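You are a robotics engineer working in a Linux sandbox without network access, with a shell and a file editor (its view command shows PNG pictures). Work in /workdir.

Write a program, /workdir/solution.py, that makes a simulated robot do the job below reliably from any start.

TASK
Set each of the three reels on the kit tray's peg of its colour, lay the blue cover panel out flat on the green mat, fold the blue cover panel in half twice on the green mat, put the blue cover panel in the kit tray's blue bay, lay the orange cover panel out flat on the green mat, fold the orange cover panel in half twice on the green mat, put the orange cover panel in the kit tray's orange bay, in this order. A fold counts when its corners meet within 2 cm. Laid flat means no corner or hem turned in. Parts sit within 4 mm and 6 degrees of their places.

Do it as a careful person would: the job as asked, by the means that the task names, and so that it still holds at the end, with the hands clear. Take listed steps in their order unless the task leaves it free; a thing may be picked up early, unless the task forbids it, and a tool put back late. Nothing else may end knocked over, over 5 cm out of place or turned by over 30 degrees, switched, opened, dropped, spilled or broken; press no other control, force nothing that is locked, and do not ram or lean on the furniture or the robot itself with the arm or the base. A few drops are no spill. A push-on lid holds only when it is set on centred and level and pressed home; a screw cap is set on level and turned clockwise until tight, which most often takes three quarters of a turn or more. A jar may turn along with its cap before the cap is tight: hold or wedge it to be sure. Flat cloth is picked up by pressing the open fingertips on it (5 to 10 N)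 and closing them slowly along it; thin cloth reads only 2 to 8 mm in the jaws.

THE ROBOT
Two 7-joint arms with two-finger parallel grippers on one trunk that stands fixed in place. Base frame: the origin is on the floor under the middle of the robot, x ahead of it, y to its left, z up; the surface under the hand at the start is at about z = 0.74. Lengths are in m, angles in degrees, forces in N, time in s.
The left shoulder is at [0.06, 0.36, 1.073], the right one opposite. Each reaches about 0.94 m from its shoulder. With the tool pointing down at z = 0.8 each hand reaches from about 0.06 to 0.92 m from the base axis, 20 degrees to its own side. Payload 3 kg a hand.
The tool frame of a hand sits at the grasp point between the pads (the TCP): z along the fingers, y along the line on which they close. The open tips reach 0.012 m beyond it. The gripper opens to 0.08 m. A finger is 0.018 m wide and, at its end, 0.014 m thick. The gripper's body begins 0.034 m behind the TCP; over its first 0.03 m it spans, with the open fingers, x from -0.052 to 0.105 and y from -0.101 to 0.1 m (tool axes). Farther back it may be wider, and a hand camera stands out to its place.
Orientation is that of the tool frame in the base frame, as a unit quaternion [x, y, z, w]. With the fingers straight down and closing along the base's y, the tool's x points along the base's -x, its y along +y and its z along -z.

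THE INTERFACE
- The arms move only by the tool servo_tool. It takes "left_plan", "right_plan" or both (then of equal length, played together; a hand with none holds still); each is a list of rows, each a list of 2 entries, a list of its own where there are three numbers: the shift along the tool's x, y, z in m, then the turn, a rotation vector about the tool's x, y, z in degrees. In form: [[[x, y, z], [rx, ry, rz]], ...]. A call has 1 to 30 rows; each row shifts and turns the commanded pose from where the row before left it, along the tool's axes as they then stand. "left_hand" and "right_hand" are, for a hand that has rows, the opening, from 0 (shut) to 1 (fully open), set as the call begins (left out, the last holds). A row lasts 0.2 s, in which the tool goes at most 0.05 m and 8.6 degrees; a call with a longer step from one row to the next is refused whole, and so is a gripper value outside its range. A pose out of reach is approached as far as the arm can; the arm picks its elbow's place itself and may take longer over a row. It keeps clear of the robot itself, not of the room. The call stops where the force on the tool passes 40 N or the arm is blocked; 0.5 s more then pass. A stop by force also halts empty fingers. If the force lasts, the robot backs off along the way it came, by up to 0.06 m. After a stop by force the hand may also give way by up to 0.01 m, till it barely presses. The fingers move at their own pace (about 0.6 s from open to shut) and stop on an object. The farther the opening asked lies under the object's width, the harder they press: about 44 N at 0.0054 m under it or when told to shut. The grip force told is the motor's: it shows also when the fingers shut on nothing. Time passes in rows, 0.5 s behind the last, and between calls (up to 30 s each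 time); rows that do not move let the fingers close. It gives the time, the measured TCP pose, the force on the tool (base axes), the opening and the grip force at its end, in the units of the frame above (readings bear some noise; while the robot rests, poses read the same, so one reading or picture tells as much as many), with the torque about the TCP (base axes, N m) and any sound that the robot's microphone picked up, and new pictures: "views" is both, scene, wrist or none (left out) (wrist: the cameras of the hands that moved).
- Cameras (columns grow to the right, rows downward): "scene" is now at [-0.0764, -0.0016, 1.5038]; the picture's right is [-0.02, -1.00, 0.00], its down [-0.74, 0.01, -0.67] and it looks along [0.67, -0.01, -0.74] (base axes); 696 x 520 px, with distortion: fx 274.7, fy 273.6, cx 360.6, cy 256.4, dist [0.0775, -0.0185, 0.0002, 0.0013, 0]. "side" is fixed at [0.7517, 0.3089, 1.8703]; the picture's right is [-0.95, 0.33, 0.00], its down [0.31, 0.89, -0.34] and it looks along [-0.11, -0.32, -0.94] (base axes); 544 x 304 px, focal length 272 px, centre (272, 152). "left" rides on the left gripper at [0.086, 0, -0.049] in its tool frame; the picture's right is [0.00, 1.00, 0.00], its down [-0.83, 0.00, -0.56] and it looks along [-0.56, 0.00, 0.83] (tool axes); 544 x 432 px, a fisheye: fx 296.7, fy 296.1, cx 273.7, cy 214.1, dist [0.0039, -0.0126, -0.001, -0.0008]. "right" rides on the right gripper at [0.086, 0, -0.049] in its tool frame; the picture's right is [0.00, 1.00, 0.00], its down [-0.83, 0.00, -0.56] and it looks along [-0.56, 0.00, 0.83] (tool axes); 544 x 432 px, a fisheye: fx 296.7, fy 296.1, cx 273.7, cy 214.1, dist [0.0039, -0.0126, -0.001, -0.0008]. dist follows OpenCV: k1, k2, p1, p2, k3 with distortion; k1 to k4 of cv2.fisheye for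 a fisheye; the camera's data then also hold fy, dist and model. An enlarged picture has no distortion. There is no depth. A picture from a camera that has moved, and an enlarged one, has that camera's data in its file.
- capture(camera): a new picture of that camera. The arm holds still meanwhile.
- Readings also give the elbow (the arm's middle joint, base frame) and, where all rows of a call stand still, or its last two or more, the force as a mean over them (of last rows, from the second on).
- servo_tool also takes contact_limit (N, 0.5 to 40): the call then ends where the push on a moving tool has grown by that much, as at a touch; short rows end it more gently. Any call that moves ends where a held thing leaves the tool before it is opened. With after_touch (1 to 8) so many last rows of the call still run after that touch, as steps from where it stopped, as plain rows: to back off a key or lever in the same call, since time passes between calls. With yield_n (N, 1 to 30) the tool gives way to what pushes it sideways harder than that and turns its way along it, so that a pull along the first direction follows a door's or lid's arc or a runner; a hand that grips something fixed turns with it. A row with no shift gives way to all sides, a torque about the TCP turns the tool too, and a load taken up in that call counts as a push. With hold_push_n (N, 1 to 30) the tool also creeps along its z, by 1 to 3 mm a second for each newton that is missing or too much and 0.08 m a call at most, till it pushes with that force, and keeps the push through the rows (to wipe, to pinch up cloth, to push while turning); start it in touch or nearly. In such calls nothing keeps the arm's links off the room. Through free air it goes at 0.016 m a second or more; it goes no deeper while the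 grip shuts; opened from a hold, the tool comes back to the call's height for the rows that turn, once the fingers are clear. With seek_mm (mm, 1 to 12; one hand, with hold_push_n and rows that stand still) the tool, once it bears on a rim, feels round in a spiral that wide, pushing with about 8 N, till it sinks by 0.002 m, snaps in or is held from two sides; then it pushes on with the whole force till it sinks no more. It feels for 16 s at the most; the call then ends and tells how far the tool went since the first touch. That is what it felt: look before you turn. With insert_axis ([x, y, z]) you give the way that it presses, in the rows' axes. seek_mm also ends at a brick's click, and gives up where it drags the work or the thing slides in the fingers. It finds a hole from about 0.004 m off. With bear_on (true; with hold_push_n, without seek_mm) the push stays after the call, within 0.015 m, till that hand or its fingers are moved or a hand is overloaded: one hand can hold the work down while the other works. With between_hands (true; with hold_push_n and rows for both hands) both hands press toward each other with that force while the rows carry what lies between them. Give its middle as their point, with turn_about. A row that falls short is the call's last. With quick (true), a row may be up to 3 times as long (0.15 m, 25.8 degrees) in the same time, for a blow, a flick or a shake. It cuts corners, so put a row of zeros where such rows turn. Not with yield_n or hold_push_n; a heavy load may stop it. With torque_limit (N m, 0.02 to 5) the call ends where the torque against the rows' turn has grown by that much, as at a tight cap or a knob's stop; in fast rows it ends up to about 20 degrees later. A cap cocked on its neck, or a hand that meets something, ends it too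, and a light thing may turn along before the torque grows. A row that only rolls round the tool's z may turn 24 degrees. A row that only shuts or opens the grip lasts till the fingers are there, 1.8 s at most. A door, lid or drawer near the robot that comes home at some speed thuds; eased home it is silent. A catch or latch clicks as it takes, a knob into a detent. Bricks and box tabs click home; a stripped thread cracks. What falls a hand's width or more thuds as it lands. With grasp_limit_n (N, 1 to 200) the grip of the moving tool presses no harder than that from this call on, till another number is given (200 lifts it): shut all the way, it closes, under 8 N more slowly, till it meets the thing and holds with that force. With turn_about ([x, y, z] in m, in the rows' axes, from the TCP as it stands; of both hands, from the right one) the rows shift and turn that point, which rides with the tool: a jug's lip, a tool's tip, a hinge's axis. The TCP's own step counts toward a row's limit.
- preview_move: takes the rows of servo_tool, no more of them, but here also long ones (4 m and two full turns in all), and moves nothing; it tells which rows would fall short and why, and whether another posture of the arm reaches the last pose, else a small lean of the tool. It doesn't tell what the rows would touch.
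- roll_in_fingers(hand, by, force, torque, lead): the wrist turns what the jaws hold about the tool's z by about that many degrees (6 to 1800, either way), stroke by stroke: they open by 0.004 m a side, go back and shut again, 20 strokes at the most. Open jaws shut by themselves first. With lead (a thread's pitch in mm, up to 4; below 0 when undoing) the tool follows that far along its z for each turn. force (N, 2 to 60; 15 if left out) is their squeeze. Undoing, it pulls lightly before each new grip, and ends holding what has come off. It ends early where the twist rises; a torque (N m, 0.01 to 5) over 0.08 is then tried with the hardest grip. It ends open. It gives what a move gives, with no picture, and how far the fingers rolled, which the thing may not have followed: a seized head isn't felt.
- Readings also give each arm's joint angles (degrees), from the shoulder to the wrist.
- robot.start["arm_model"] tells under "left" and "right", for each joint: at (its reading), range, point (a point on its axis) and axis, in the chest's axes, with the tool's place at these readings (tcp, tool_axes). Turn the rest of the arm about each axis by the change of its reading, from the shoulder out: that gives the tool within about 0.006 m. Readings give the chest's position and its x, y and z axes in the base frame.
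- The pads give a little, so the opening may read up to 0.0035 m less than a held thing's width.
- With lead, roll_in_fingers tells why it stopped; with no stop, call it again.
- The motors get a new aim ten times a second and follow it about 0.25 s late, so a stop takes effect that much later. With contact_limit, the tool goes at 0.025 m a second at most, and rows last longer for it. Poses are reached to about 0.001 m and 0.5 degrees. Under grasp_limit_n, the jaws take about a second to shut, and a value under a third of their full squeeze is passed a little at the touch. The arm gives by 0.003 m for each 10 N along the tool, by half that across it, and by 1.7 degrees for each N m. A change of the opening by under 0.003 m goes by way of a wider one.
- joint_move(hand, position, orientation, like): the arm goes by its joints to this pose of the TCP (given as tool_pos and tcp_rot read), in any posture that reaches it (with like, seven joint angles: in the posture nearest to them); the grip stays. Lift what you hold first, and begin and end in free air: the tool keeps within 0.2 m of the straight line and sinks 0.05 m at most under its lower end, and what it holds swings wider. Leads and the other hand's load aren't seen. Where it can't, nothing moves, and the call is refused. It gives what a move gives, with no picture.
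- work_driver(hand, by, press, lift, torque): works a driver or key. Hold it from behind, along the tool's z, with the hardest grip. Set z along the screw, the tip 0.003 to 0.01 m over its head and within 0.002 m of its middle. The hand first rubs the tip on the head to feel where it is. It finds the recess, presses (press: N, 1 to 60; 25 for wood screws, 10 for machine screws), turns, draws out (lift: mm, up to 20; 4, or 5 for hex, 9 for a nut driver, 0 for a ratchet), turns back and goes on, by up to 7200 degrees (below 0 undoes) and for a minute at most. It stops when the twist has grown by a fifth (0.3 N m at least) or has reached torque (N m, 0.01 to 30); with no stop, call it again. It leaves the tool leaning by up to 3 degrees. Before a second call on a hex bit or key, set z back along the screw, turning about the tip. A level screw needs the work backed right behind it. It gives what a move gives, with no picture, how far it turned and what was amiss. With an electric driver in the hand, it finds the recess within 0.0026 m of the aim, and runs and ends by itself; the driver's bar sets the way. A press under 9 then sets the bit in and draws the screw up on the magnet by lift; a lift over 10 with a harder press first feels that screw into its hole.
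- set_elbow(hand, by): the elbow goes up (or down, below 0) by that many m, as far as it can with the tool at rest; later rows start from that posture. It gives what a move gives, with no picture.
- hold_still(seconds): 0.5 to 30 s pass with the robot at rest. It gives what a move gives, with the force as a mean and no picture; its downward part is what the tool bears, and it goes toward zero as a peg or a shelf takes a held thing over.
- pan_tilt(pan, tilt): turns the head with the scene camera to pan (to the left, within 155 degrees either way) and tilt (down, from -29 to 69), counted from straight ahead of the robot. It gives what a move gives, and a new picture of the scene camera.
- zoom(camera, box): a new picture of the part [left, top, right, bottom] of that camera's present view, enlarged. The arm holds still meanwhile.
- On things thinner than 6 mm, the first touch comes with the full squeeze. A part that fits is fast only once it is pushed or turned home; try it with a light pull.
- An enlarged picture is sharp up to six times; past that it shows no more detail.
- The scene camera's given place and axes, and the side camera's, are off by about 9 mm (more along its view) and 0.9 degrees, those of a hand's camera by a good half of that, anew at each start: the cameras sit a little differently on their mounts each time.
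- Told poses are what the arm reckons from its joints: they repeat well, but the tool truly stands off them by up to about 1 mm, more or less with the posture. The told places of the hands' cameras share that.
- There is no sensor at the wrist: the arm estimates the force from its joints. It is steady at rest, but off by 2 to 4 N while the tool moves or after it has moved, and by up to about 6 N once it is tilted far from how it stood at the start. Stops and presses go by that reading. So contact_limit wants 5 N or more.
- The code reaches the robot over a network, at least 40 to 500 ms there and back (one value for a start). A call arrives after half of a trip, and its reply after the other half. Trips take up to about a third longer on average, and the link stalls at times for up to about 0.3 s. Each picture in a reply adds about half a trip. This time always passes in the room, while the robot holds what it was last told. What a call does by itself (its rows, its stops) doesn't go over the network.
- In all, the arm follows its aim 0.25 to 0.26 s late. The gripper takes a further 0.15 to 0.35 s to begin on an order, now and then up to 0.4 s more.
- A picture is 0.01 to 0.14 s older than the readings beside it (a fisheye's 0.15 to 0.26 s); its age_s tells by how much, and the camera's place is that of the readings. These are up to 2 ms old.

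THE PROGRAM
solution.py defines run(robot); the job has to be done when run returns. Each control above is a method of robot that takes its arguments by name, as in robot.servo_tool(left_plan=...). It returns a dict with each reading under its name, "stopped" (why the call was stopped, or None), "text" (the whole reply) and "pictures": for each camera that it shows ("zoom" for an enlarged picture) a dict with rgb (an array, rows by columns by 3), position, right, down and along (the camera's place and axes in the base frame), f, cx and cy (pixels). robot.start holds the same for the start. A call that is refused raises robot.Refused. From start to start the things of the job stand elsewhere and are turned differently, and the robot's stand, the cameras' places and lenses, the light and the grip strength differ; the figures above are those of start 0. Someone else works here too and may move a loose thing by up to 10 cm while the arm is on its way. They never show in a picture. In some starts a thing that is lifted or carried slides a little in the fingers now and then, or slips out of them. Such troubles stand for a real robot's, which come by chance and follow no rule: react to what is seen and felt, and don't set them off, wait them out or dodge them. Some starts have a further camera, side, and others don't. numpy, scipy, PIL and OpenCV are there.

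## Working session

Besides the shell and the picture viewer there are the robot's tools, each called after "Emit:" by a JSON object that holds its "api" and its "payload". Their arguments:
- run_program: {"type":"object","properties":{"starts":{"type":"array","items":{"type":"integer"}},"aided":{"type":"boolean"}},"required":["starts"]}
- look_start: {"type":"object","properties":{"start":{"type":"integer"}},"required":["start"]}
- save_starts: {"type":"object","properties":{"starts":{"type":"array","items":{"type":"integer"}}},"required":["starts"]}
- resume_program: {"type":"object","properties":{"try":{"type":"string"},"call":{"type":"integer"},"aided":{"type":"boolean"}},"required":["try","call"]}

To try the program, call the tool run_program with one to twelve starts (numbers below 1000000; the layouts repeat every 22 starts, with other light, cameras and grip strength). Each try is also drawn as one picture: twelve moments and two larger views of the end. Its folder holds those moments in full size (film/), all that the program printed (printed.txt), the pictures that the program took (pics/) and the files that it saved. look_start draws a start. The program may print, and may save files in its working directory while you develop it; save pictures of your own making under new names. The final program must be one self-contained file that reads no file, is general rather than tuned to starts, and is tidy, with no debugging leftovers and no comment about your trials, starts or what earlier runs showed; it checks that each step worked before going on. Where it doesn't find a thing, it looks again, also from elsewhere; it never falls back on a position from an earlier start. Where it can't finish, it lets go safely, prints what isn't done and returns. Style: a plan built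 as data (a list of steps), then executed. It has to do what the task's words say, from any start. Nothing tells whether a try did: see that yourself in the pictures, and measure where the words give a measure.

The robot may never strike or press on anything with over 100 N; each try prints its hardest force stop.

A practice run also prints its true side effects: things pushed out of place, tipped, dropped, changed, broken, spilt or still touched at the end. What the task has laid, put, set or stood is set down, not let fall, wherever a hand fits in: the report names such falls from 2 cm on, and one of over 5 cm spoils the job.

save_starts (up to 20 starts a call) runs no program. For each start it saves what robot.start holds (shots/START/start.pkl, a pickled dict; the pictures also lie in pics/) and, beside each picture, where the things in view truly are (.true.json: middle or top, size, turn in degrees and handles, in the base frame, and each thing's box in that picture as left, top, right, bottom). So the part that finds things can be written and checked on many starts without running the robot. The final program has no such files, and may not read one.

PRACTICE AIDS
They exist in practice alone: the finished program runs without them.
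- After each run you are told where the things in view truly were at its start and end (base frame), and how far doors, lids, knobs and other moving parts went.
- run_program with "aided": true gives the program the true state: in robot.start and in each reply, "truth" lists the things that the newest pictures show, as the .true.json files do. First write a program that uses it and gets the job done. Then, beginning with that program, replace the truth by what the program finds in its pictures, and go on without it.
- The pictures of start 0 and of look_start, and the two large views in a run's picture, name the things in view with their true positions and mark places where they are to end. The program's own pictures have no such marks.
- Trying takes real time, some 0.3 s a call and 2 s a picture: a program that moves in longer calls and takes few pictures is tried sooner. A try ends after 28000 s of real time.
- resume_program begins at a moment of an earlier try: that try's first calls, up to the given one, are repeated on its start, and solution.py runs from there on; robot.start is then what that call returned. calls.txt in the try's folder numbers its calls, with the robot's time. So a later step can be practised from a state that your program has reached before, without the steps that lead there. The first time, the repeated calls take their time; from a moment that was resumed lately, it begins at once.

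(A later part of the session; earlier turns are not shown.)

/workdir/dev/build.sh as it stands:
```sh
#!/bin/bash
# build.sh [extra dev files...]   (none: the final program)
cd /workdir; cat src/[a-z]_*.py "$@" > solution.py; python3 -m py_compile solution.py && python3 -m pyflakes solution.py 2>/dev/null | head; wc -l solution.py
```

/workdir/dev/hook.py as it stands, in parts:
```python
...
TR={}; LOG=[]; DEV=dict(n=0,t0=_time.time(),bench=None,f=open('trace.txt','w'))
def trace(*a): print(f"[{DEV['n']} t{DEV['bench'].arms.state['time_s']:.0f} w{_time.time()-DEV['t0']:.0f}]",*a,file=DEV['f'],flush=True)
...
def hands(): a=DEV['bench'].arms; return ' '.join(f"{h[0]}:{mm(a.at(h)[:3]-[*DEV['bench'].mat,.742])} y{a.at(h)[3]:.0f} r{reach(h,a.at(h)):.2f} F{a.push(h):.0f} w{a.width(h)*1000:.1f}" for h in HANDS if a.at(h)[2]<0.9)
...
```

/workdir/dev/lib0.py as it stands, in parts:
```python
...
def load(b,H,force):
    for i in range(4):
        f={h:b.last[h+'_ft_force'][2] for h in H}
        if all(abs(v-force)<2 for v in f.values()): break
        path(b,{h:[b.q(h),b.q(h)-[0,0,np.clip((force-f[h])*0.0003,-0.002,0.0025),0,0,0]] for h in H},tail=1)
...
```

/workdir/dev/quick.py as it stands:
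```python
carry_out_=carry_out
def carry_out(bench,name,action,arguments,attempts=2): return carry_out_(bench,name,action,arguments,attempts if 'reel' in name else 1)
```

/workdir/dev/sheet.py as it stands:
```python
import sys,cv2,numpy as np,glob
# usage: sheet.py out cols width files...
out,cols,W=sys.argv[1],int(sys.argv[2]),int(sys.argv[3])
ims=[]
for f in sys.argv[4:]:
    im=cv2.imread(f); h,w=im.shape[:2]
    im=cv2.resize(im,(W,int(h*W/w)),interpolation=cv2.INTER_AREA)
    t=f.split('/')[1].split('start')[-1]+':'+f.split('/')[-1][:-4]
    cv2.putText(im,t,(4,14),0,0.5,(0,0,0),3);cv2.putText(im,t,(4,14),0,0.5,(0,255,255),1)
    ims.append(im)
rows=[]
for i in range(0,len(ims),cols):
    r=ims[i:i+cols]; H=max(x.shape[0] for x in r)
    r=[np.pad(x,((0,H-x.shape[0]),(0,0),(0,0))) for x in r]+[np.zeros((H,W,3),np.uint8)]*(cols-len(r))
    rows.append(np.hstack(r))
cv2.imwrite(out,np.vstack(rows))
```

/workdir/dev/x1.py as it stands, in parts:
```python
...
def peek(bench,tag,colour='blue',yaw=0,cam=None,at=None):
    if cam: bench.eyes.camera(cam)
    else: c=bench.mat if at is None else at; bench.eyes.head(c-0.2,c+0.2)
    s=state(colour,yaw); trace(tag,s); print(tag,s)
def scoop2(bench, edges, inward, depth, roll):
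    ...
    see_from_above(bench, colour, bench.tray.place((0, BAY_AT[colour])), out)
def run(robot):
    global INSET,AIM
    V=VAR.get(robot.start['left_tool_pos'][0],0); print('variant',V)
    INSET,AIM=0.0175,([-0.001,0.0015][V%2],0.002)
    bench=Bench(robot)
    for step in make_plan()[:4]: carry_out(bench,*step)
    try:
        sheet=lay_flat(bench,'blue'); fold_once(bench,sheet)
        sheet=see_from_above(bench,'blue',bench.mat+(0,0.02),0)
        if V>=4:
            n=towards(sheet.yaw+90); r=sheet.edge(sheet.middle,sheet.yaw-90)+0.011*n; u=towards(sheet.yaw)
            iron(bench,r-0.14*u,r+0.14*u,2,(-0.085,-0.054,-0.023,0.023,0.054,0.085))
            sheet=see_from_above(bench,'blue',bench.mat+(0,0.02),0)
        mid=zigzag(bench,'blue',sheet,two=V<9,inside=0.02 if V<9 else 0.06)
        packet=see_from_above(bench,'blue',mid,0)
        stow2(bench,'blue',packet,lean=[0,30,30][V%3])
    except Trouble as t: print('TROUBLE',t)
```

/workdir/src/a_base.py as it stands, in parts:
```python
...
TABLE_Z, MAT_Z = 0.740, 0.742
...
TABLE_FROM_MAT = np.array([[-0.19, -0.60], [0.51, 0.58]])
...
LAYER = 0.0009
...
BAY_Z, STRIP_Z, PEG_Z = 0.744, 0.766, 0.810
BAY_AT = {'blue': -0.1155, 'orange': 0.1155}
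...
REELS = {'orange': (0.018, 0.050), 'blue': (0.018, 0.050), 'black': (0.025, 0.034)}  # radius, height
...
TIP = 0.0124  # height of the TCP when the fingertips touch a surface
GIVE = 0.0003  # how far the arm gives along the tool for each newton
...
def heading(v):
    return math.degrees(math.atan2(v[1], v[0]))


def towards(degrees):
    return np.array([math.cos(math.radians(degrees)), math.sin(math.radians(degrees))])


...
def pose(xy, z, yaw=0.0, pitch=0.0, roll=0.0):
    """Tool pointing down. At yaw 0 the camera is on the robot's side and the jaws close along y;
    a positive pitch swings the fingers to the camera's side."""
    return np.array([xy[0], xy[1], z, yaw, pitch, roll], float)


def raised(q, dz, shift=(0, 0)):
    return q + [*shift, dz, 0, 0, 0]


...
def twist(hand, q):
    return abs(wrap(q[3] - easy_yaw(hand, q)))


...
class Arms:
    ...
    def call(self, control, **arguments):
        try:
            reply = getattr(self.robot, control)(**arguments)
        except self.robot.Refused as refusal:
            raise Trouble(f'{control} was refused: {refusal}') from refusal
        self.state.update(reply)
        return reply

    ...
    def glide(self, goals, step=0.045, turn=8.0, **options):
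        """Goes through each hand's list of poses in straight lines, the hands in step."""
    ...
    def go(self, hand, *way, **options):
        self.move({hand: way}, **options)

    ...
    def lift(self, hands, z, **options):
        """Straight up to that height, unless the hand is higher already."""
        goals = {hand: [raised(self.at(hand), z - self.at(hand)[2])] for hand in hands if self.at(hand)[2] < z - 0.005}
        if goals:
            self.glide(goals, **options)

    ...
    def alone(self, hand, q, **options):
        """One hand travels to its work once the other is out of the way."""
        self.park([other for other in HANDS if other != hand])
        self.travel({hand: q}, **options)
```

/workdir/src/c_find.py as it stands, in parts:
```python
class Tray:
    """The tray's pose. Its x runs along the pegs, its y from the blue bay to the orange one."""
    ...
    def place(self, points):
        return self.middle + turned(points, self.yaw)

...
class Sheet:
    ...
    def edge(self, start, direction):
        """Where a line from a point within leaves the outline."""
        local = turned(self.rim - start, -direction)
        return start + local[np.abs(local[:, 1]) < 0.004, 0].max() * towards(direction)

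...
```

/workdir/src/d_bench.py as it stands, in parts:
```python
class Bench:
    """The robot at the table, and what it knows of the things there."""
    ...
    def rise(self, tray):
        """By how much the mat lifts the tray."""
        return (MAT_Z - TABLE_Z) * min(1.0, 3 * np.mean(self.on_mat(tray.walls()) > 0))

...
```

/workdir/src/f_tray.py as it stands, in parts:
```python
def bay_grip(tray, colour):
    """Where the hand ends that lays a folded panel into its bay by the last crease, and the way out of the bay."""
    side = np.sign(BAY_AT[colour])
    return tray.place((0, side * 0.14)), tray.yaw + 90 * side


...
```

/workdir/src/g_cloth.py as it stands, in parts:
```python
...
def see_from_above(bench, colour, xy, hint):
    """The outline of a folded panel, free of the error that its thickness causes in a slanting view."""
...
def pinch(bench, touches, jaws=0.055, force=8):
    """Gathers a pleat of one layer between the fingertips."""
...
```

```bash
cd /workdir; for s in 18 62 84 106 172 194; do echo == $s; grep -E "pinch|gripped|\] hang [-0-9]|flipped|placed|above blue|press l.* r:" runs/047_start$s/trace.txt | cut -d' ' -f4- | cut -c1-200 | head -9; done
```

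```text
== 18
press l:-115,1,14 y1 r0.55 F6 w55.1 r:135,7,14 y181 r0.63 F6 w55.1 Ml -0.08>-0.26 F0 1.3 roll -0.04 Mr -0.05>-0.09 F0 1.9 roll -0.03
pinch l:-115,-0,14 y1 r0.55 F6 w1.6 r:135,7,14 y181 r0.63 F4 w1.6
above blue @-2,9 yaw -0.7 size 302,177 area 0.503 | H near -8,4 far -8,0 ang 0.0 top12
press l:120,73,13 y-91 r0.66 F7 w54.8 r:118,-59,15 y89 r0.59 F8 w54.8 Ml 0.07>0.12 F0 0.8 roll 1.46 Mr -0.09>0.23 F0 2.1 roll -1.27
gripped -239,22,0 -237,15,0 1,20,1 1,17,27
hang -18,46,-263 -23,30,-263 1,20,-12 -0,16,14
flipped 33,48,2 37,28,0 -129,20,100 -130,16,126
placed 0,9,2 5,-10,0 -43,-1,12 -44,-4,38
above blue @39,26 yaw 3.4 size 155,181 area 0.262 | Q MAX 35 10,7,2 15,-10,0 -10,-1,2 -13,5,15 top24
== 62
press l:-113,1,14 y1 r0.55 F9 w54.7 r:137,5,14 y181 r0.63 F7 w54.7 Ml 0.21>0.35 F0 1.7 roll -0.04 Mr 0.32>0.20 F0 -0.6 roll 0.05
pinch l:-113,1,14 y1 r0.55 F8 w1.9 r:138,5,14 y181 r0.63 F6 w1.9
above blue @-2,8 yaw -0.5 size 302,177 area 0.506 | H near -9,4 far -9,1 ang -0.2 top12
press l:120,71,13 y-90 r0.67 F6 w54.7 r:119,-60,15 y90 r0.59 F8 w54.3 Ml 0.11>0.09 F0 3.4 roll 1.30 Mr 0.19>0.21 F0 0.1 roll -1.39
gripped -243,24,1 -237,18,1 -0,11,14 -1,19,25
hang -34,24,-264 -26,9,-265 0,12,1 -2,19,12
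flipped 36,30,0 38,12,5 -128,12,112 -130,20,123
placed -1,9,0 1,-7,5 -44,-8,25 -46,-1,36
above blue @39,12 yaw 1.9 size 150,183 area 0.258 | Q MAX 21 5,9,0 7,-7,4 -6,-2,8 -7,0,14 top25
== 84
press l:-114,7,15 y-1 r0.54 F6 w54.9 r:136,4,15 y179 r0.63 F9 w54.9 Ml -0.16>-0.07 F0 -0.9 roll 0.19 Mr -0.14>-0.02 F0 0.8 roll -0.06
pinch l:-114,6,15 y-1 r0.54 F6 w1.8 r:136,4,15 y179 r0.63 F7 w1.8
above blue @0,10 yaw -0.5 size 298,177 area 0.501 | H near -6,6 far -5,0 ang 0.4 top14
press l:122,73,14 y-90 r0.67 F6 w54.6 r:120,-58,16 y89 r0.59 F8 w54.6 Ml -0.03>-0.23 F0 0.2 roll 1.38 Mr 0.11>0.33 F0 1.7 roll -1.29
gripped -242,26,1 -240,15,0 1,20,0 -0,6,16
hang -27,23,-266 -12,7,-268 2,20,-14 1,5,1
flipped 35,25,0 38,4,0 -128,20,98 -130,5,113
placed -3,10,0 2,-8,0 -42,1,11 -44,-13,25
above blue @39,8 yaw 1.9 size 154,180 area 0.260 | Q MAX 32 7,11,0 13,-6,0 -10,2,1 -12,-7,18 top27
== 106
press l:-115,5,14 y0 r0.54 F7 w55.0 r:134,7,14 y180 r0.63 F7 w54.6 Ml -0.10>0.11 F0 0.9 roll 0.02 Mr 0.17>0.16 F0 -1.6 roll 0.02
pinch l:-115,5,14 y0 r0.54 F8 w1.7 r:135,7,15 y180 r0.63 F8 w2.0
above blue @3,9 yaw -0.6 size 299,173 area 0.488 | H near -11,6 far -12,2 ang -1.8 top22
above blue @2,5 yaw -2.4 size 296,177 area 0.495 | H near -12,5 far -12,3 ang -1.8 top11
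press l:130,63,13 y-93 r0.68 F7 w54.5 r:124,-69,15 y88 r0.59 F6 w54.3 Ml 0.01>-0.12 F0 0.5 roll 1.46 Mr 0.23>0.45 F0 -1.4 roll -1.38
gripped -245,24,1 -237,16,0 1,14,27 -2,18,28
hang -2,25,-266 -3,6,-268 0,14,13 -3,17,14
flipped 32,23,3 37,-1,3 -129,14,124 -132,18,125
placed -4,14,3 2,-7,2 -44,-6,38 -47,-2,38
== 172
press l:-114,6,14 y-0 r0.54 F8 w55.0 r:135,4,15 y180 r0.63 F7 w55.0 Ml -0.06>-0.01 F0 -0.1 roll -0.02 Mr 0.02>0.04 F0 2.3 roll -0.00
pinch l:-114,4,15 y-1 r0.54 F6 w1.8 r:136,5,15 y180 r0.63 F6 w2.0
above blue @-2,10 yaw 0.6 size 298,175 area 0.498 | H near -2,13 far -3,-1 ang 2.4 top14
above blue @-3,9 yaw 1.0 size 296,176 area 0.497 | H near -5,10 far -5,1 ang 2.4 top10
press l:116,76,13 y-89 r0.66 F7 w54.5 r:119,-55,16 y91 r0.59 F7 w54.8 Ml 0.05>-0.06 F0 0.5 roll 1.22 Mr -0.15>0.01 F0 0.6 roll -1.36
gripped -241,20,1 -238,12,0 -0,19,2 1,18,4
hang -15,23,-264 -8,7,-267 1,19,-12 1,18,-10
flipped 32,19,0 37,-1,0 -128,19,100 -128,18,102
placed -4,12,0 2,-7,0 -43,-1,12 -43,-2,14
== 194
press l:-117,2,14 y1 r0.54 F6 w55.0 r:131,8,15 y181 r0.63 F6 w55.2 Ml -0.12>-0.16 F0 -0.9 roll -0.03 Mr 0.07>0.00 F0 2.7 roll 0.09
pinch l:-116,2,14 y1 r0.54 F7 w1.6 r:132,7,15 y181 r0.63 F9 w1.8
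above blue @7,9 yaw -0.7 size 297,173 area 0.491 | H near -9,5 far -10,1 ang -2.2 top23
above blue @5,1 yaw -2.4 size 287,179 area 0.490 | H near -4,4 far -3,-15 ang -2.6 top22
press l:131,55,13 y-92 r0.68 F7 w54.4 r:126,-76,16 y88 r0.59 F8 w54.8 Ml 0.00>-0.13 F0 0.5 roll 1.70 Mr 0.08>-0.10 F0 1.9 roll -1.38
gripped -239,28,2 -238,23,1 0,19,1 0,1,5
hang -32,42,-261 -23,32,-264 1,20,-13 1,1,-9
flipped 35,41,0 39,30,1 -129,19,98 -128,0,103
placed -2,6,0 2,-6,1 -46,-1,11 -45,-20,15
```

```bash
cd /workdir && rm -f dev/s.png; ls runs/047_start62/my_* | tail -16 | xargs -n1 basename | tr '\n' ' '; python3 dev/sheet.py dev/s.png 4 480 $(ls runs/047_start62/my_* | tail -13 | head -12)
```

```text
my_087_see_panel.png my_096_see_panel.png my_097_see_panel.png my_112_see_from_above.png my_125_zigzag.png my_126_zigzag.png my_129_zigzag.png my_131_zigzag.png my_133_zigzag.png my_138_see_from_above.png my_140_overview.png my_151_peek.png my_153_peek.png my_156_peek.png my_158_peek.png my_162_see_from_above.png 
```

View /workdir/dev/s.png

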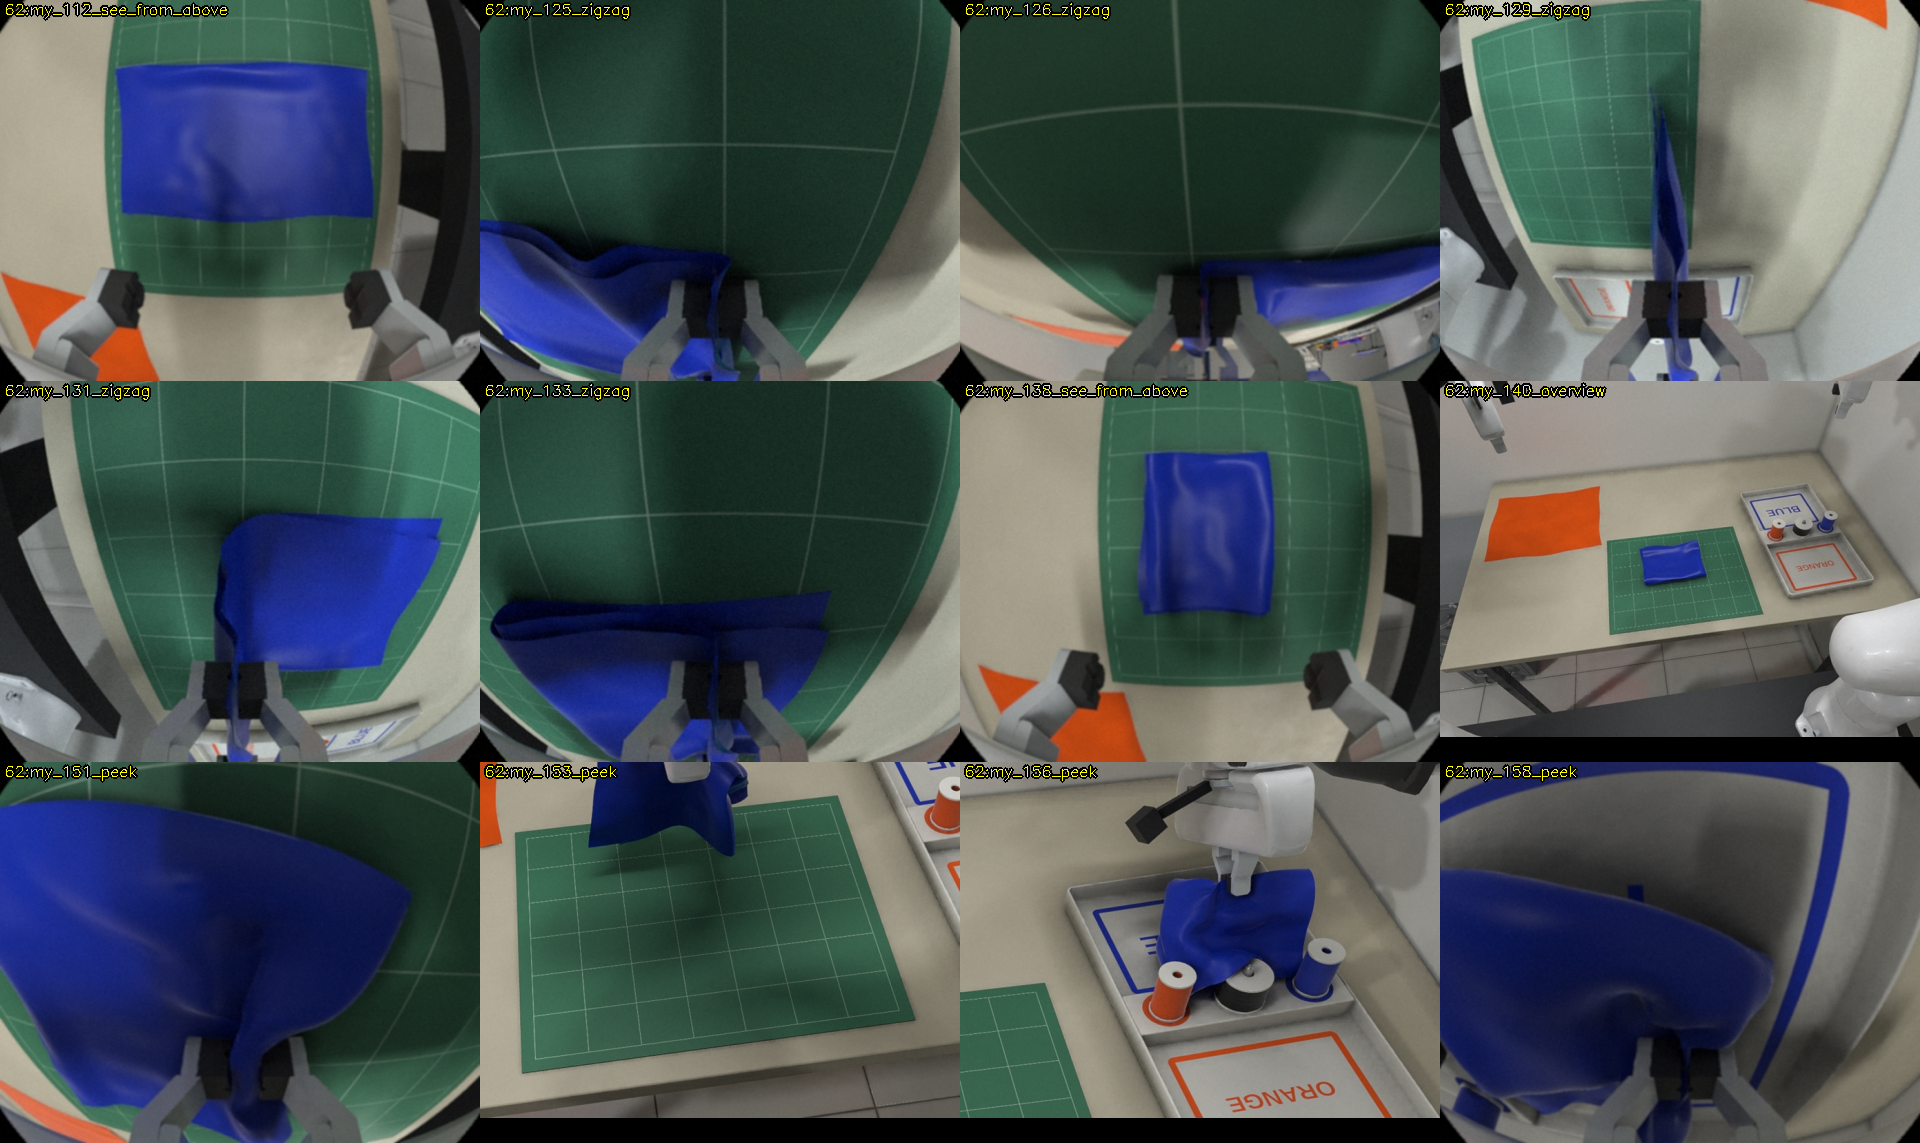

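```bash
cd /workdir && grep -n "above blue" runs/047_start172/trace.txt runs/047_start62/trace.txt | cut -c1-150; tail -45 runs/047_start172/calls.txt | head -14 | cut -c1-120
cat > dev/mkres.py <<'EOF'
# mkres.py run : writes dev/res.py with the calibration of that run
import pickle,sys,numpy as np
L=pickle.load(open(f'/workdir/runs/{sys.argv[1]}/log.pkl','rb'))[-1]
open('/workdir/dev/res.py','w').write(f'''

def resumed(robot,mounted=True):
    robot.start.setdefault('pictures',{{}}); robot.start['pictures']['scene']=robot.capture(camera='scene')['pictures']['scene']
    b=Bench(robot); b.mat=np.array({L['mat'].tolist()}); b.table=b.mat+TABLE_FROM_MAT; b.arms.middle=b.mat[1]
    b.eyes.errors={{k:np.array(v) for k,v in {({k:v.tolist() for k,v in L['errors'].items()})}.items()}}
    b.arms.call('capture',camera='scene')
    t=TR['kit tray']; o=np.array(TR["kit tray's orange bay"]['top'][:2]); c=np.array(t['centre'][:2]); b.tray=Tray(c,heading(o-c)-90)
    if mounted: b.mounted=set(REELS)
    return b
''')
EOF
python3 dev/mkres.py 047_start172; sed -i 's/^def run(robot):/def run1(robot):/' dev/x1.py; python3 - <<'EOF'
import pickle
L=pickle.load(open('/workdir/runs/047_start172/log.pkl','rb'))
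print([t for t in L[-1]['truth'] if 'tray' in t['name']][:2])
EOF
```

```text
runs/047_start172/trace.txt:31:[108 t185 w408] above blue @-2,10 yaw 0.6 size 298,175 area 0.498 | H near -2,13 far -3,-1 ang 2.4 top14
runs/047_start172/trace.txt:39:[124 t211 w488] above blue @-3,9 yaw 1.0 size 296,176 area 0.497 | H near -5,10 far -5,1 ang 2.4 top10
runs/047_start172/trace.txt:46:[150 t250 w724] above blue @36,4 yaw 1.7 size 151,182 area 0.258 | Q MAX 19 4,11,0 11,-7,0 -7,-3,1 -7,-2,4 top29
runs/047_start172/trace.txt:55:[175 t290 w916] above blue @194,-371 yaw -4.0 size 148,188 area 0.242 | Q MAX 36 2,-17,2 10,17,2 -5,2,2 -6,-2,11 top35
runs/047_start62/trace.txt:29:[112 t165 w362] above blue @-2,8 yaw -0.5 size 302,177 area 0.506 | H near -9,4 far -9,1 ang -0.2 top12
runs/047_start62/trace.txt:36:[138 t200 w539] above blue @39,12 yaw 1.9 size 150,183 area 0.258 | Q MAX 21 5,9,0 7,-7,4 -6,-2,8 -7,0,14 top25
runs/047_start62/trace.txt:44:[162 t233 w751] above blue @188,-387 yaw -4.8 size 142,182 area 0.212 | Q MAX 39 14,-10,2 -3,25,2 -8,-10,17 -3,-6,22 top
131 222.2 s servo_tool
132 223.5 s servo_tool
133 225.3 s servo_tool
134 227.4 s servo_tool
135 229.0 s servo_tool
136 230.2 s servo_tool
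137 230.4 s capture
138 230.8 s capture
139 232.3 s servo_tool
140 235.3 s servo_tool
141 235.5 s capture
142 240.0 s servo_tool
143 240.3 s capture
144 243.0 s servo_tool
[{'name': 'kit tray', 'centre': [0.574, -0.46, 0.775], 'size': [0.236, 0.412, 0.07], 'yaw': 93.0, 'tilt': 0, 'foot_top_z': [0.74, 0.81]}, {'name': "kit tray's blue bay", 'top': [0.689, -0.454, 0.744], 'size': [0.23, 0.175], 'yaw': 93.0}]
```

```bash
cd /workdir && cat > dev/x2.py <<'EOF'


def pat(bench, spots, layers, force=14, jaws=0.08, floor=MAT_Z):
    """spots: (xy, yaw)"""
    arms=bench.arms; z=floor+TIP+layers*LAYER
    arms.alone('right', pose(spots[0][0],0.86,spots[0][1]), jaws=jaws)
    for xy,yaw in spots:
        q=pose(xy,z,yaw)
        arms.glide({'right':[raised(q,0.035),raised(q,0.035),raised(q,0.018),raised(q,0.008),raised(q,0.003),q,raised(q,-force*GIVE)]},rest=2)
        trace('pat',hands())
        arms.glide({'right':[raised(q,0.035)]})
def carry(bench,colour,way,quarter,F,along_bay=False,endat=0.14,iron_out=True):
    """held at the edge that faces `way`; F = cloth length below the fingertips"""
    arms=bench.arms; side=np.sign(BAY_AT[colour]); held=arms.at('right')
    end,out=bench.tray.place((0,side*endat)),bench.tray.yaw+90*side
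    if along_bay:
        out=min((bench.tray.yaw,bench.tray.yaw+180),key=lambda o:twist('right',pose(end,0,o+quarter))); end=bench.tray.place((0,BAY_AT[colour]))+(F-0.085)*towards(out)
    at = lambda back, up: pose(end - back * towards(out), BAY_Z + bench.rise(bench.tray) + 0.018 + up, out + quarter)
    high = 0.85 + F
    arms.go('right', pose(held[:2] - 0.01 * towards(way), 0.80, held[3]), pose(held[:2] - 0.06 * towards(way), high, held[3]), step=0.025)
    peek(bench,' hang',colour,way,at=bench.mat+(0.1,0))
    arms.go('right', at(F*0.9,high-0.762), step=0.025)
    arms.go('right', at(F*0.9,F*1.15), at(F*0.5,F*0.85), at(F*0.15,F*0.45), at(0,F*0.12), at(0,0), step=0.02); peek(bench,' down',colour,out,at=end)
    arms.go('right', raised(at(0, 0), 0, 0.022 * towards(out)), step=0.01, jaws=0.05)
    bench.picked.clear()
    arms.lift(['right'], 0.86)
    return see_from_above(bench, colour, bench.tray.place((0, BAY_AT[colour])), out), end, out
def run(robot):
    bench=resumed(robot); arms=bench.arms; colour='blue'
    packet=see_from_above(bench,colour,bench.mat+(0.04,0),0); u=towards(packet.yaw); n=towards(packet.yaw+90)
    def best_quarter(edge,way):
        end,out=bay_grip(bench.tray,colour)
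        return min((90, -90), key=lambda q: max(twist('right', pose(edge, 0, way + q)), twist('right', pose(end, 0, out + q))))
    try:
        if 'iron' in MODE:
            c=packet.edge(packet.middle,packet.yaw+180)+0.016*u
            pat(bench,[(c+s*n,packet.yaw) for s in (0,0.03,-0.03)],4)
            packet=see_from_above(bench,colour,packet.middle,0)
        if 'T1' in MODE or 'T2' in MODE or 'T3' in MODE:
            way=packet.yaw+(180 if 'T1' in MODE else 0 if 'T2' in MODE else 90); edge=packet.edge(packet.middle,way); q=best_quarter(edge,way); depth=0.044
            scoop2(bench,{'right':(edge,way+q,0)},way+180,depth,2.4); peek(bench,' held',colour,0,'right')
            packet,end,out=carry(bench,colour,way,q,(0.175 if 'T3' in MODE else 0.145)-depth,'T3' in MODE)
        if 'T4' in MODE:
            way=packet.yaw+180; edge=packet.edge(packet.middle,way); q=min((0,180),key=lambda q:twist('right',pose(edge,0,way+q)))
            t=pose(edge+0.014*u,MAT_Z+TIP+4*LAYER,way+q); arms.alone('right',raised(t,0.1),jaws=0.055)
            pinch(bench,{'right':t}); peek(bench,' held',colour,0,'right')
            packet,end,out=carry(bench,colour,way,q,0.125,endat=0.165)
    except Trouble as t: print('TROUBLE',t)
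EOF
cat > dev/rb.sh <<'EOF'
#!/bin/bash
# rb.sh "MODE python literal" files...
cd /workdir; echo "MODE=$1" > dev/mode.py; shift; dev/build.sh dev/hook.py dev/quick.py dev/res.py dev/mode.py "$@"
EOF
chmod +x dev/rb.sh; dev/rb.sh "'T2'" dev/x1.py dev/x2.py
```

```text
1266 solution.py
```

Emit:
{"api": "resume_program", "payload": {"try": "047_start172", "call": 150, "aided": true}}

```text
start 172: the program ran to its end; ended at 285 s after 25 calls; force stops 1, the hardest at 40 N; side effects: none; picture: runs/048_start172/film.png
truly, at the start (base frame, m): kit tray middle [0.573, -0.461, 0.775], turned 93.0 degrees; orange thread reel middle [0.721, -0.237, 0.765], turned -95.0 degrees; blue thread reel middle [0.789, -0.08, 0.765], turned 156.0 degrees; elastic reel middle [0.707, -0.064, 0.757], turned -94.0 degrees; blue cover panel middle [0.401, 0.231, 0.738], its own corners [[0.272, 0.398, 0.693], [0.281, 0.058, 0.713], [0.547, 0.068, 0.742], [0.524, 0.409, 0.741]], 98% lying open; green mat top [0.49, -0.085, 0.742], turned -90.0 degrees; kit tray's blue bay top [0.688, -0.454, 0.744], turned 93.0 degrees; orange cover panel middle [0.664, 0.266, 0.741], its own corners [[0.789, 0.074, 0.74], [0.827, 0.413, 0.74], [0.548, 0.452, 0.741], [0.51, 0.113, 0.743]], 100% lying open; kit tray's orange bay top [0.458, -0.467, 0.744], turned 93.0 degrees
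truly, at the end (base frame, m): kit tray middle [0.574, -0.46, 0.775], turned 93.0 degrees; orange thread reel middle [0.571, -0.382, 0.791], turned -102.0 degrees; blue thread reel middle [0.694, -0.265, 0.758], turned 106.0 degrees; elastic reel middle [0.575, -0.461, 0.783], turned 5.0 degrees; blue cover panel middle [0.675, -0.464, 0.754], its own corners [[0.719, -0.386, 0.744], [0.699, -0.417, 0.759], [0.708, -0.38, 0.745], [0.711, -0.375, 0.744]], 24% lying open; green mat top [0.49, -0.085, 0.742], turned -90.0 degrees; kit tray's blue bay top [0.689, -0.454, 0.744], turned 93.0 degrees; orange cover panel middle [0.766, 0.299, 0.74], its own corners [[0.919, 0.127, 0.74], [0.905, 0.469, 0.74], [0.623, 0.465, 0.741], [0.637, 0.125, 0.74]], 100% lying open; kit tray's orange bay top [0.459, -0.466, 0.744], turned 93.0 degrees
truly, parts that move: top grey cabinet drawer slides from 0 (shut) to 315 (open) mm: 0 at the start, 0 to 0 on the way, 0 at the end
b Q MAX 19 4,11,0 11,-7,0 -7,-3,1 -7,-2,4 top29
scoop 2.0
 held Q MAX 46 9,24,0 3,-22,1 -6,-3,20 -6,0,20 top39
 hang F open 0.12 74,100,34 36,56,210 23,75,206 -43,41,187 top219
 down Q MAX 48 8,8,2 -18,-23,11 9,8,6 0,8,42 top42
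b Q MAX 46 10,3,2 -12,-27,17 -1,10,3 3,14,2 top32
```

```bash
cd /workdir && dev/rb.sh "'iron T1'" dev/x1.py dev/x2.py
```

```text
1266 solution.py
```

Emit:
{"api": "resume_program", "payload": {"try": "047_start172", "call": 150, "aided": true}}

```text
start 172: the program ran to its end; ended at 305 s after 35 calls; force stops 0; side effects: none; picture: runs/049_start172/film.png
truly, at the start (base frame, m): kit tray middle [0.573, -0.461, 0.775], turned 93.0 degrees; orange thread reel middle [0.721, -0.237, 0.765], turned -95.0 degrees; blue thread reel middle [0.789, -0.08, 0.765], turned 156.0 degrees; elastic reel middle [0.707, -0.064, 0.757], turned -94.0 degrees; blue cover panel middle [0.401, 0.231, 0.738], its own corners [[0.272, 0.398, 0.693], [0.281, 0.058, 0.713], [0.547, 0.068, 0.742], [0.524, 0.409, 0.741]], 98% lying open; green mat top [0.49, -0.085, 0.742], turned -90.0 degrees; kit tray's blue bay top [0.688, -0.454, 0.744], turned 93.0 degrees; orange cover panel middle [0.664, 0.266, 0.741], its own corners [[0.789, 0.074, 0.74], [0.827, 0.413, 0.74], [0.548, 0.452, 0.741], [0.51, 0.113, 0.743]], 100% lying open; kit tray's orange bay top [0.458, -0.467, 0.744], turned 93.0 degrees
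truly, at the end (base frame, m): kit tray middle [0.574, -0.46, 0.775], turned 93.0 degrees; orange thread reel middle [0.571, -0.382, 0.791], turned -102.0 degrees; blue thread reel middle [0.694, -0.265, 0.758], turned 106.0 degrees; elastic reel middle [0.575, -0.461, 0.783], turned 5.0 degrees; blue cover panel middle [0.693, -0.45, 0.755], its own corners [[0.654, -0.551, 0.744], [0.636, -0.521, 0.744], [0.62, -0.515, 0.745], [0.619, -0.516, 0.746]], 24% lying open; green mat top [0.49, -0.085, 0.742], turned -90.0 degrees; kit tray's blue bay top [0.689, -0.454, 0.744], turned 93.0 degrees; orange cover panel middle [0.766, 0.299, 0.74], its own corners [[0.919, 0.127, 0.74], [0.905, 0.469, 0.74], [0.623, 0.465, 0.741], [0.637, 0.125, 0.74]], 100% lying open; kit tray's orange bay top [0.459, -0.466, 0.744], turned 93.0 degrees
b Q MAX 19 4,11,0 11,-7,0 -7,-3,1 -7,-2,4 top29
b Q MAX 20 5,12,0 11,-6,0 -7,-4,2 -8,-3,4 top29
scoop 3.2
 held Q MAX 26 1,17,0 11,-7,0 -7,-4,2 -5,-5,5 top41
 hang Q MAX 37 10,-21,97 -1,8,90 -1,5,102 -9,8,111 top227
 down Q MAX 40 15,-24,2 -4,6,2 -5,9,3 -6,9,5 top43
b Q MAX 50 20,-26,2 4,5,2 -12,11,3 -13,10,4 top44
```

```bash
cd /workdir && dev/rb.sh "'T4'" dev/x1.py dev/x2.py
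```

```text
1266 solution.py
```

Emit:
{"api": "resume_program", "payload": {"try": "047_start172", "call": 150, "aided": true}}

```text
start 172: the program ran to its end; ended at 285 s after 20 calls; force stops 0; side effects: none; picture: runs/050_start172/film.png
truly, at the start (base frame, m): kit tray middle [0.573, -0.461, 0.775], turned 93.0 degrees; orange thread reel middle [0.721, -0.237, 0.765], turned -95.0 degrees; blue thread reel middle [0.789, -0.08, 0.765], turned 156.0 degrees; elastic reel middle [0.707, -0.064, 0.757], turned -94.0 degrees; blue cover panel middle [0.401, 0.231, 0.738], its own corners [[0.272, 0.398, 0.693], [0.281, 0.058, 0.713], [0.547, 0.068, 0.742], [0.524, 0.409, 0.741]], 98% lying open; green mat top [0.49, -0.085, 0.742], turned -90.0 degrees; kit tray's blue bay top [0.688, -0.454, 0.744], turned 93.0 degrees; orange cover panel middle [0.664, 0.266, 0.741], its own corners [[0.789, 0.074, 0.74], [0.827, 0.413, 0.74], [0.548, 0.452, 0.741], [0.51, 0.113, 0.743]], 100% lying open; kit tray's orange bay top [0.458, -0.467, 0.744], turned 93.0 degrees
truly, at the end (base frame, m): kit tray middle [0.574, -0.46, 0.775], turned 93.0 degrees; orange thread reel middle [0.571, -0.382, 0.791], turned -102.0 degrees; blue thread reel middle [0.694, -0.265, 0.758], turned 106.0 degrees; elastic reel middle [0.575, -0.461, 0.783], turned 5.0 degrees; blue cover panel middle [0.698, -0.456, 0.758], its own corners [[0.641, -0.515, 0.745], [0.657, -0.546, 0.744], [0.659, -0.541, 0.746], [0.668, -0.531, 0.759]], 21% lying open; green mat top [0.49, -0.085, 0.742], turned -90.0 degrees; kit tray's blue bay top [0.689, -0.454, 0.744], turned 93.0 degrees; orange cover panel middle [0.766, 0.299, 0.74], its own corners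 [[0.919, 0.127, 0.74], [0.905, 0.469, 0.74], [0.623, 0.465, 0.741], [0.637, 0.125, 0.74]], 100% lying open; kit tray's orange bay top [0.459, -0.466, 0.744], turned 93.0 degrees
b Q MAX 19 4,11,0 11,-7,0 -7,-3,1 -7,-2,4 top29
 held Q MAX 30 4,13,0 12,-2,0 -5,-2,2 -9,-10,14 top45
 hang Q MAX 70 7,-1,93 -1,-3,107 8,-6,125 -14,11,159 top236
 down Q MAX 35 -15,15,6 3,-14,4 8,-11,8 4,10,23 top62
b Q MAX 35 -14,19,3 0,-13,2 2,-8,4 12,2,17 top47
```

```bash
cd /workdir; rm -f dev/s.png; python3 dev/sheet.py dev/s.png 4 400 $(ls runs/048_start172/my_* | tail -4) $(ls runs/049_start172/my_* | tail -4) $(ls runs/050_start172/my_* | tail -4); grep pat runs/049_start172/trace.txt | head -3
```

```text
[5 t258 w21] pat r:-17,2,16 y1 r0.50 F10 w80.0
[7 t262 w35] pat r:-18,33,15 y1 r0.52 F7 w80.0
[9 t265 w49] pat r:-15,-28,16 y1 r0.48 F7 w80.0
```

View /workdir/dev/s.png

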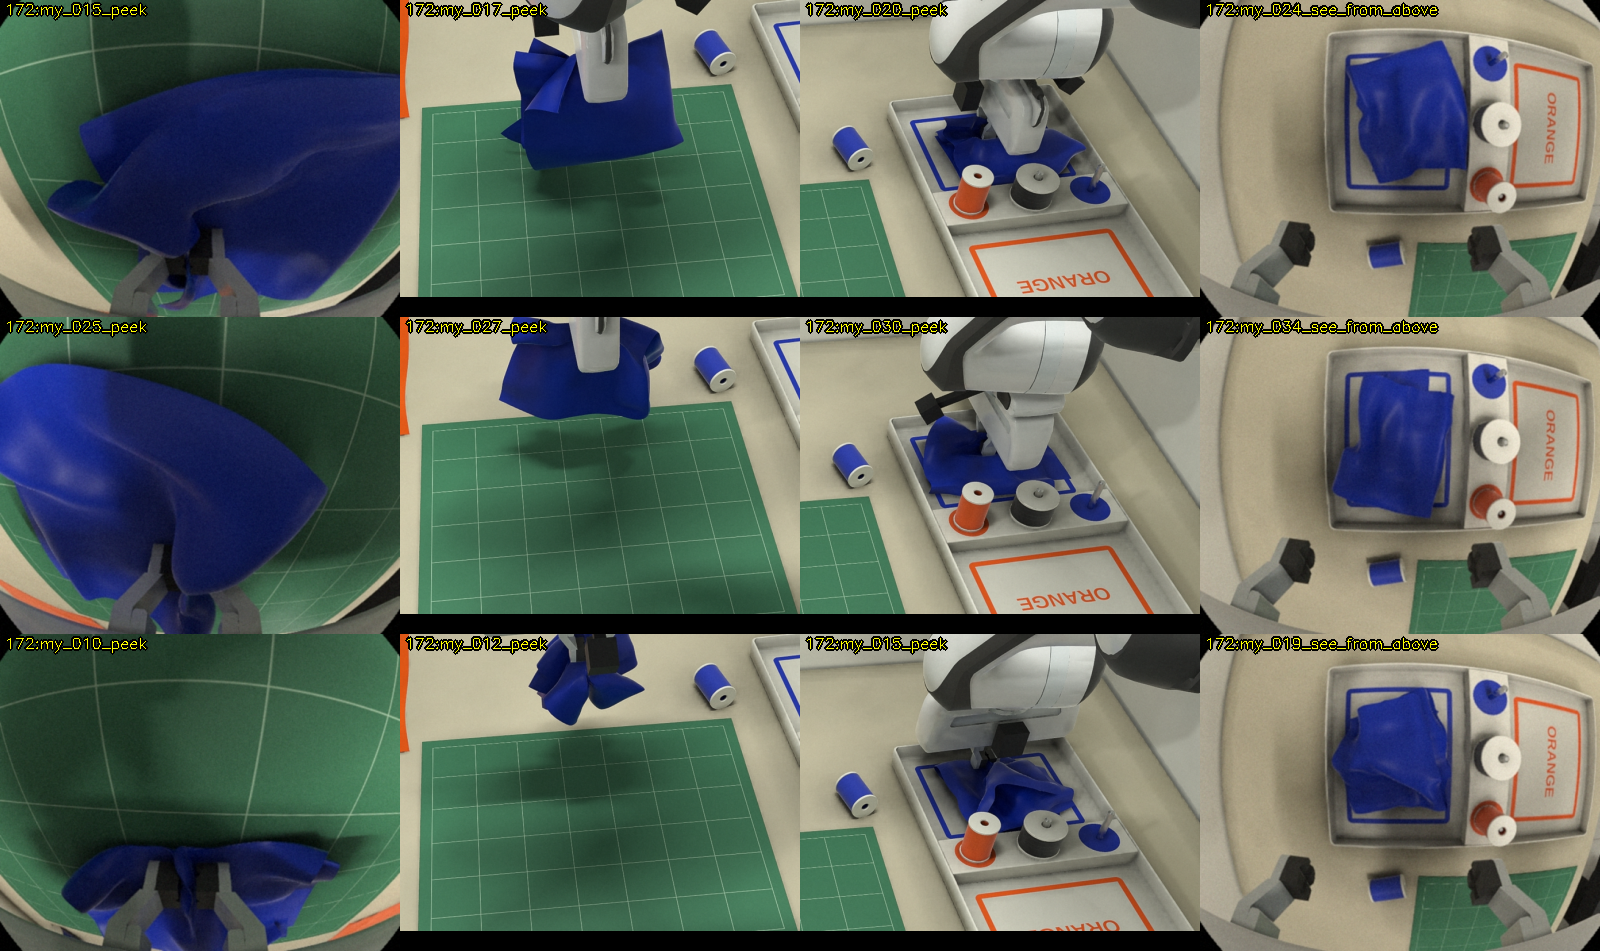

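```bash
cd /workdir; grep -l -i "hang" runs/0[0-3]*/printed.txt | tr '\n' ' ' | cut -c1-600; echo; grep -h -i "hang" runs/0[23]*/printed.txt | head -12 | cut -c1-200; echo; for r in runs/037_start84 runs/037_start18 runs/034_start18 runs/040_start194; do echo $r; grep -v -E "SCOOP|PINCH" $r/printed.txt | cut -c1-170 | head -14; done
```

```text
runs/003_start0/printed.txt runs/034_start106/printed.txt runs/034_start128/printed.txt runs/034_start18/printed.txt runs/034_start40/printed.txt runs/034_start62/printed.txt runs/034_start84/printed.txt runs/039_start106/printed.txt runs/039_start128/printed.txt runs/039_start18/printed.txt runs/039_start194/printed.txt runs/039_start40/printed.txt runs/039_start62/printed.txt runs/039_start84/printed.txt 

hang[55] b 344,-5,260 315,-150,140 368,-112,2 369,-5,35 top 279 open 0.13 d 190 152 111 226 280 186
hang[57] b 349,-10,269 296,-133,184 363,-47,5 369,16,56 top 280 open 0.1 d 158 209 81 215 266 209
hang[52] b 318,-9,257 316,-18,246 327,-33,14 337,-40,20 top 286 open 0.09 d 14 232 13 239 244 228
hang[53] b 326,-10,256 322,-17,254 330,-25,3 334,-23,26 top 287 open 0.1 d 8 251 23 230 253 228
hang[53] b 327,-3,267 327,-16,262 328,-13,5 333,-13,27 top 287 open 0.1 d 13 257 22 240 262 235
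hang[53] b 351,-7,256 349,-11,256 326,-4,9 334,-3,30 top 282 open 0.1 d 4 248 22 226 248 226
hang[53] @479,-15 41,-20,0 16,34,44 -21,37,42 -36,-50,0 top 172 MAX 108
hang[52] @473,-11 34,-26,0 9,21,34 -13,57,59 -32,-51,0 top 172 MAX 125
hang[51] @460,-1 51,-12,0 21,10,29 -13,47,57 -58,-45,0 top 171 MAX 117
hang[61] @467,-46 32,-21,0 4,70,33 -8,73,28 -27,-121,0 top 169 MAX 197
hang[52] @476,-24 66,-64,0 -6,42,39 -36,64,62 -24,-42,0 top 168 MAX 175
hang[54] @466,-9 42,-4,0 23,26,31 -14,28,27 -52,-50,0 top 170 MAX 111

runs/037_start84
variant 3
fold1 t80[39] b 345,3,4 353,-1,3 633,-1,2 626,-1,5 top 15 open 0.52 d 9 280 7 281 288 273
scooped[51] b 346,4,4 353,-1,3 633,-10,2 623,-12,20 top 21 open 0.49 d 8 280 20 277 287 270
pin 1.6 0.0
free[62] @603,16 2,8,0 2,-3,1 3,-3,2 -7,-1,3 top 21 MAX 13
patted[66] @602,17 3,7,0 3,-4,1 3,-3,2 -8,0,3 top 21 MAX 13
nudge [6. 3.] 4N[73] @603,18 2,6,0 2,-5,1 2,-3,2 -7,1,3 top 21 MAX 11
scooped[88] @606,18 0,6,0 2,-5,1 3,-2,2 -5,0,4 top 35 MAX 11
STOP 90 stopped in row 12 (right hand): the force on the tool passed its limit at 40 N (
held[91] @754,-367 1,6,2 -4,-2,3 6,-3,3 -1,1,5 top 46 MAX 10
in bay[94] @750,-366 1,5,2 -5,-3,3 5,-4,3 -1,1,5 top 23 MAX 10
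runs/037_start18
variant 0
fold1 t75[38] b 345,3,3 351,-5,2 633,-2,2 627,-2,3 top 15 open 0.51 d 10 282 6 282 288 276
scooped[51] b 349,6,2 351,-5,2 629,-16,5 624,-20,19 top 27 open 0.48 d 11 278 15 276 280 273
free[57] @594,7 0,28,0 15,-10,0 -15,-6,8 -2,-12,15 top 37 MAX 42
patted[61] @592,8 3,27,0 23,-14,0 -18,-5,3 -8,-8,8 top 32 MAX 45
nudge [26. 13.] 4N[67] @601,10 -6,24,0 18,-19,0 -11,-2,5 -0,-4,18 top 43 MAX 48
scooped[82] @612,5 -7,29,0 13,-15,0 -8,-2,12 0,-12,17 top 48 MAX 48
held[85] @754,-374 -23,28,2 -3,-6,2 3,1,31 23,-23,26 top 53 MAX 73
in bay[88] @747,-371 -17,31,4 -7,-9,2 2,-1,28 22,-20,24 top 44 MAX 67
runs/034_start18
variant 0
fold1 t74[38] b 345,3,3 353,-2,3 634,-1,2 627,-2,4 top 15 open 0.52 d 9 281 7 282 289 274
scooped[50] b 363,-9,16 364,-15,6 634,-1,2 625,-1,4 top 32 open 0.47 d 11 270 9 262 271 261
hang[52] b 318,-9,257 316,-18,246 327,-33,14 337,-40,20 top 286 open 0.09 d 14 232 13 239 244 228
flipped[54] b 568,-9,75 562,-19,66 384,-32,2 394,-35,2 top 105 open 0.39 d 14 189 10 190 199 180
held[56] b 400,-45,19 395,-57,11 386,-32,2 396,-34,2 top 38 open 0.26 d 15 28 10 20 25 24
free[59] b 376,-42,2 380,-51,2 386,-32,2 396,-34,2 top 33 open 0.26 d 9 19 10 21 14 23
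fold2 t108[61] b 376,-42,2 380,-51,2 386,-32,2 396,-34,2 top 33 open 0.26 d 9 19 10 21 14 23
patted t118[66] b 384,-33,3 384,-49,3 386,-32,3 396,-34,2 top 25 open 0.27 d 16 17 10 12 2 19
runs/040_start194
variant 8
fold1 t79[40] b 345,73,3 352,68,2 633,68,2 627,68,5 top 16 open 0.52 d 8 281 6 282 288 275
pinched[49] b 366,68,3 367,62,2 615,65,2 596,71,5 top 25 open 0.44 d 6 248 20 230 249 229
hang[51] @471,19 -12,2,27 -1,-10,25 -1,1,32 13,8,48 top 169 MAX 33
held[53] @443,24 -6,4,2 -6,-5,0 -3,-3,0 16,4,0 top 29 MAX 24
fold2[57] @444,25 -7,6,2 -7,-4,0 -3,-4,0 16,3,0 top 28 MAX 23
```

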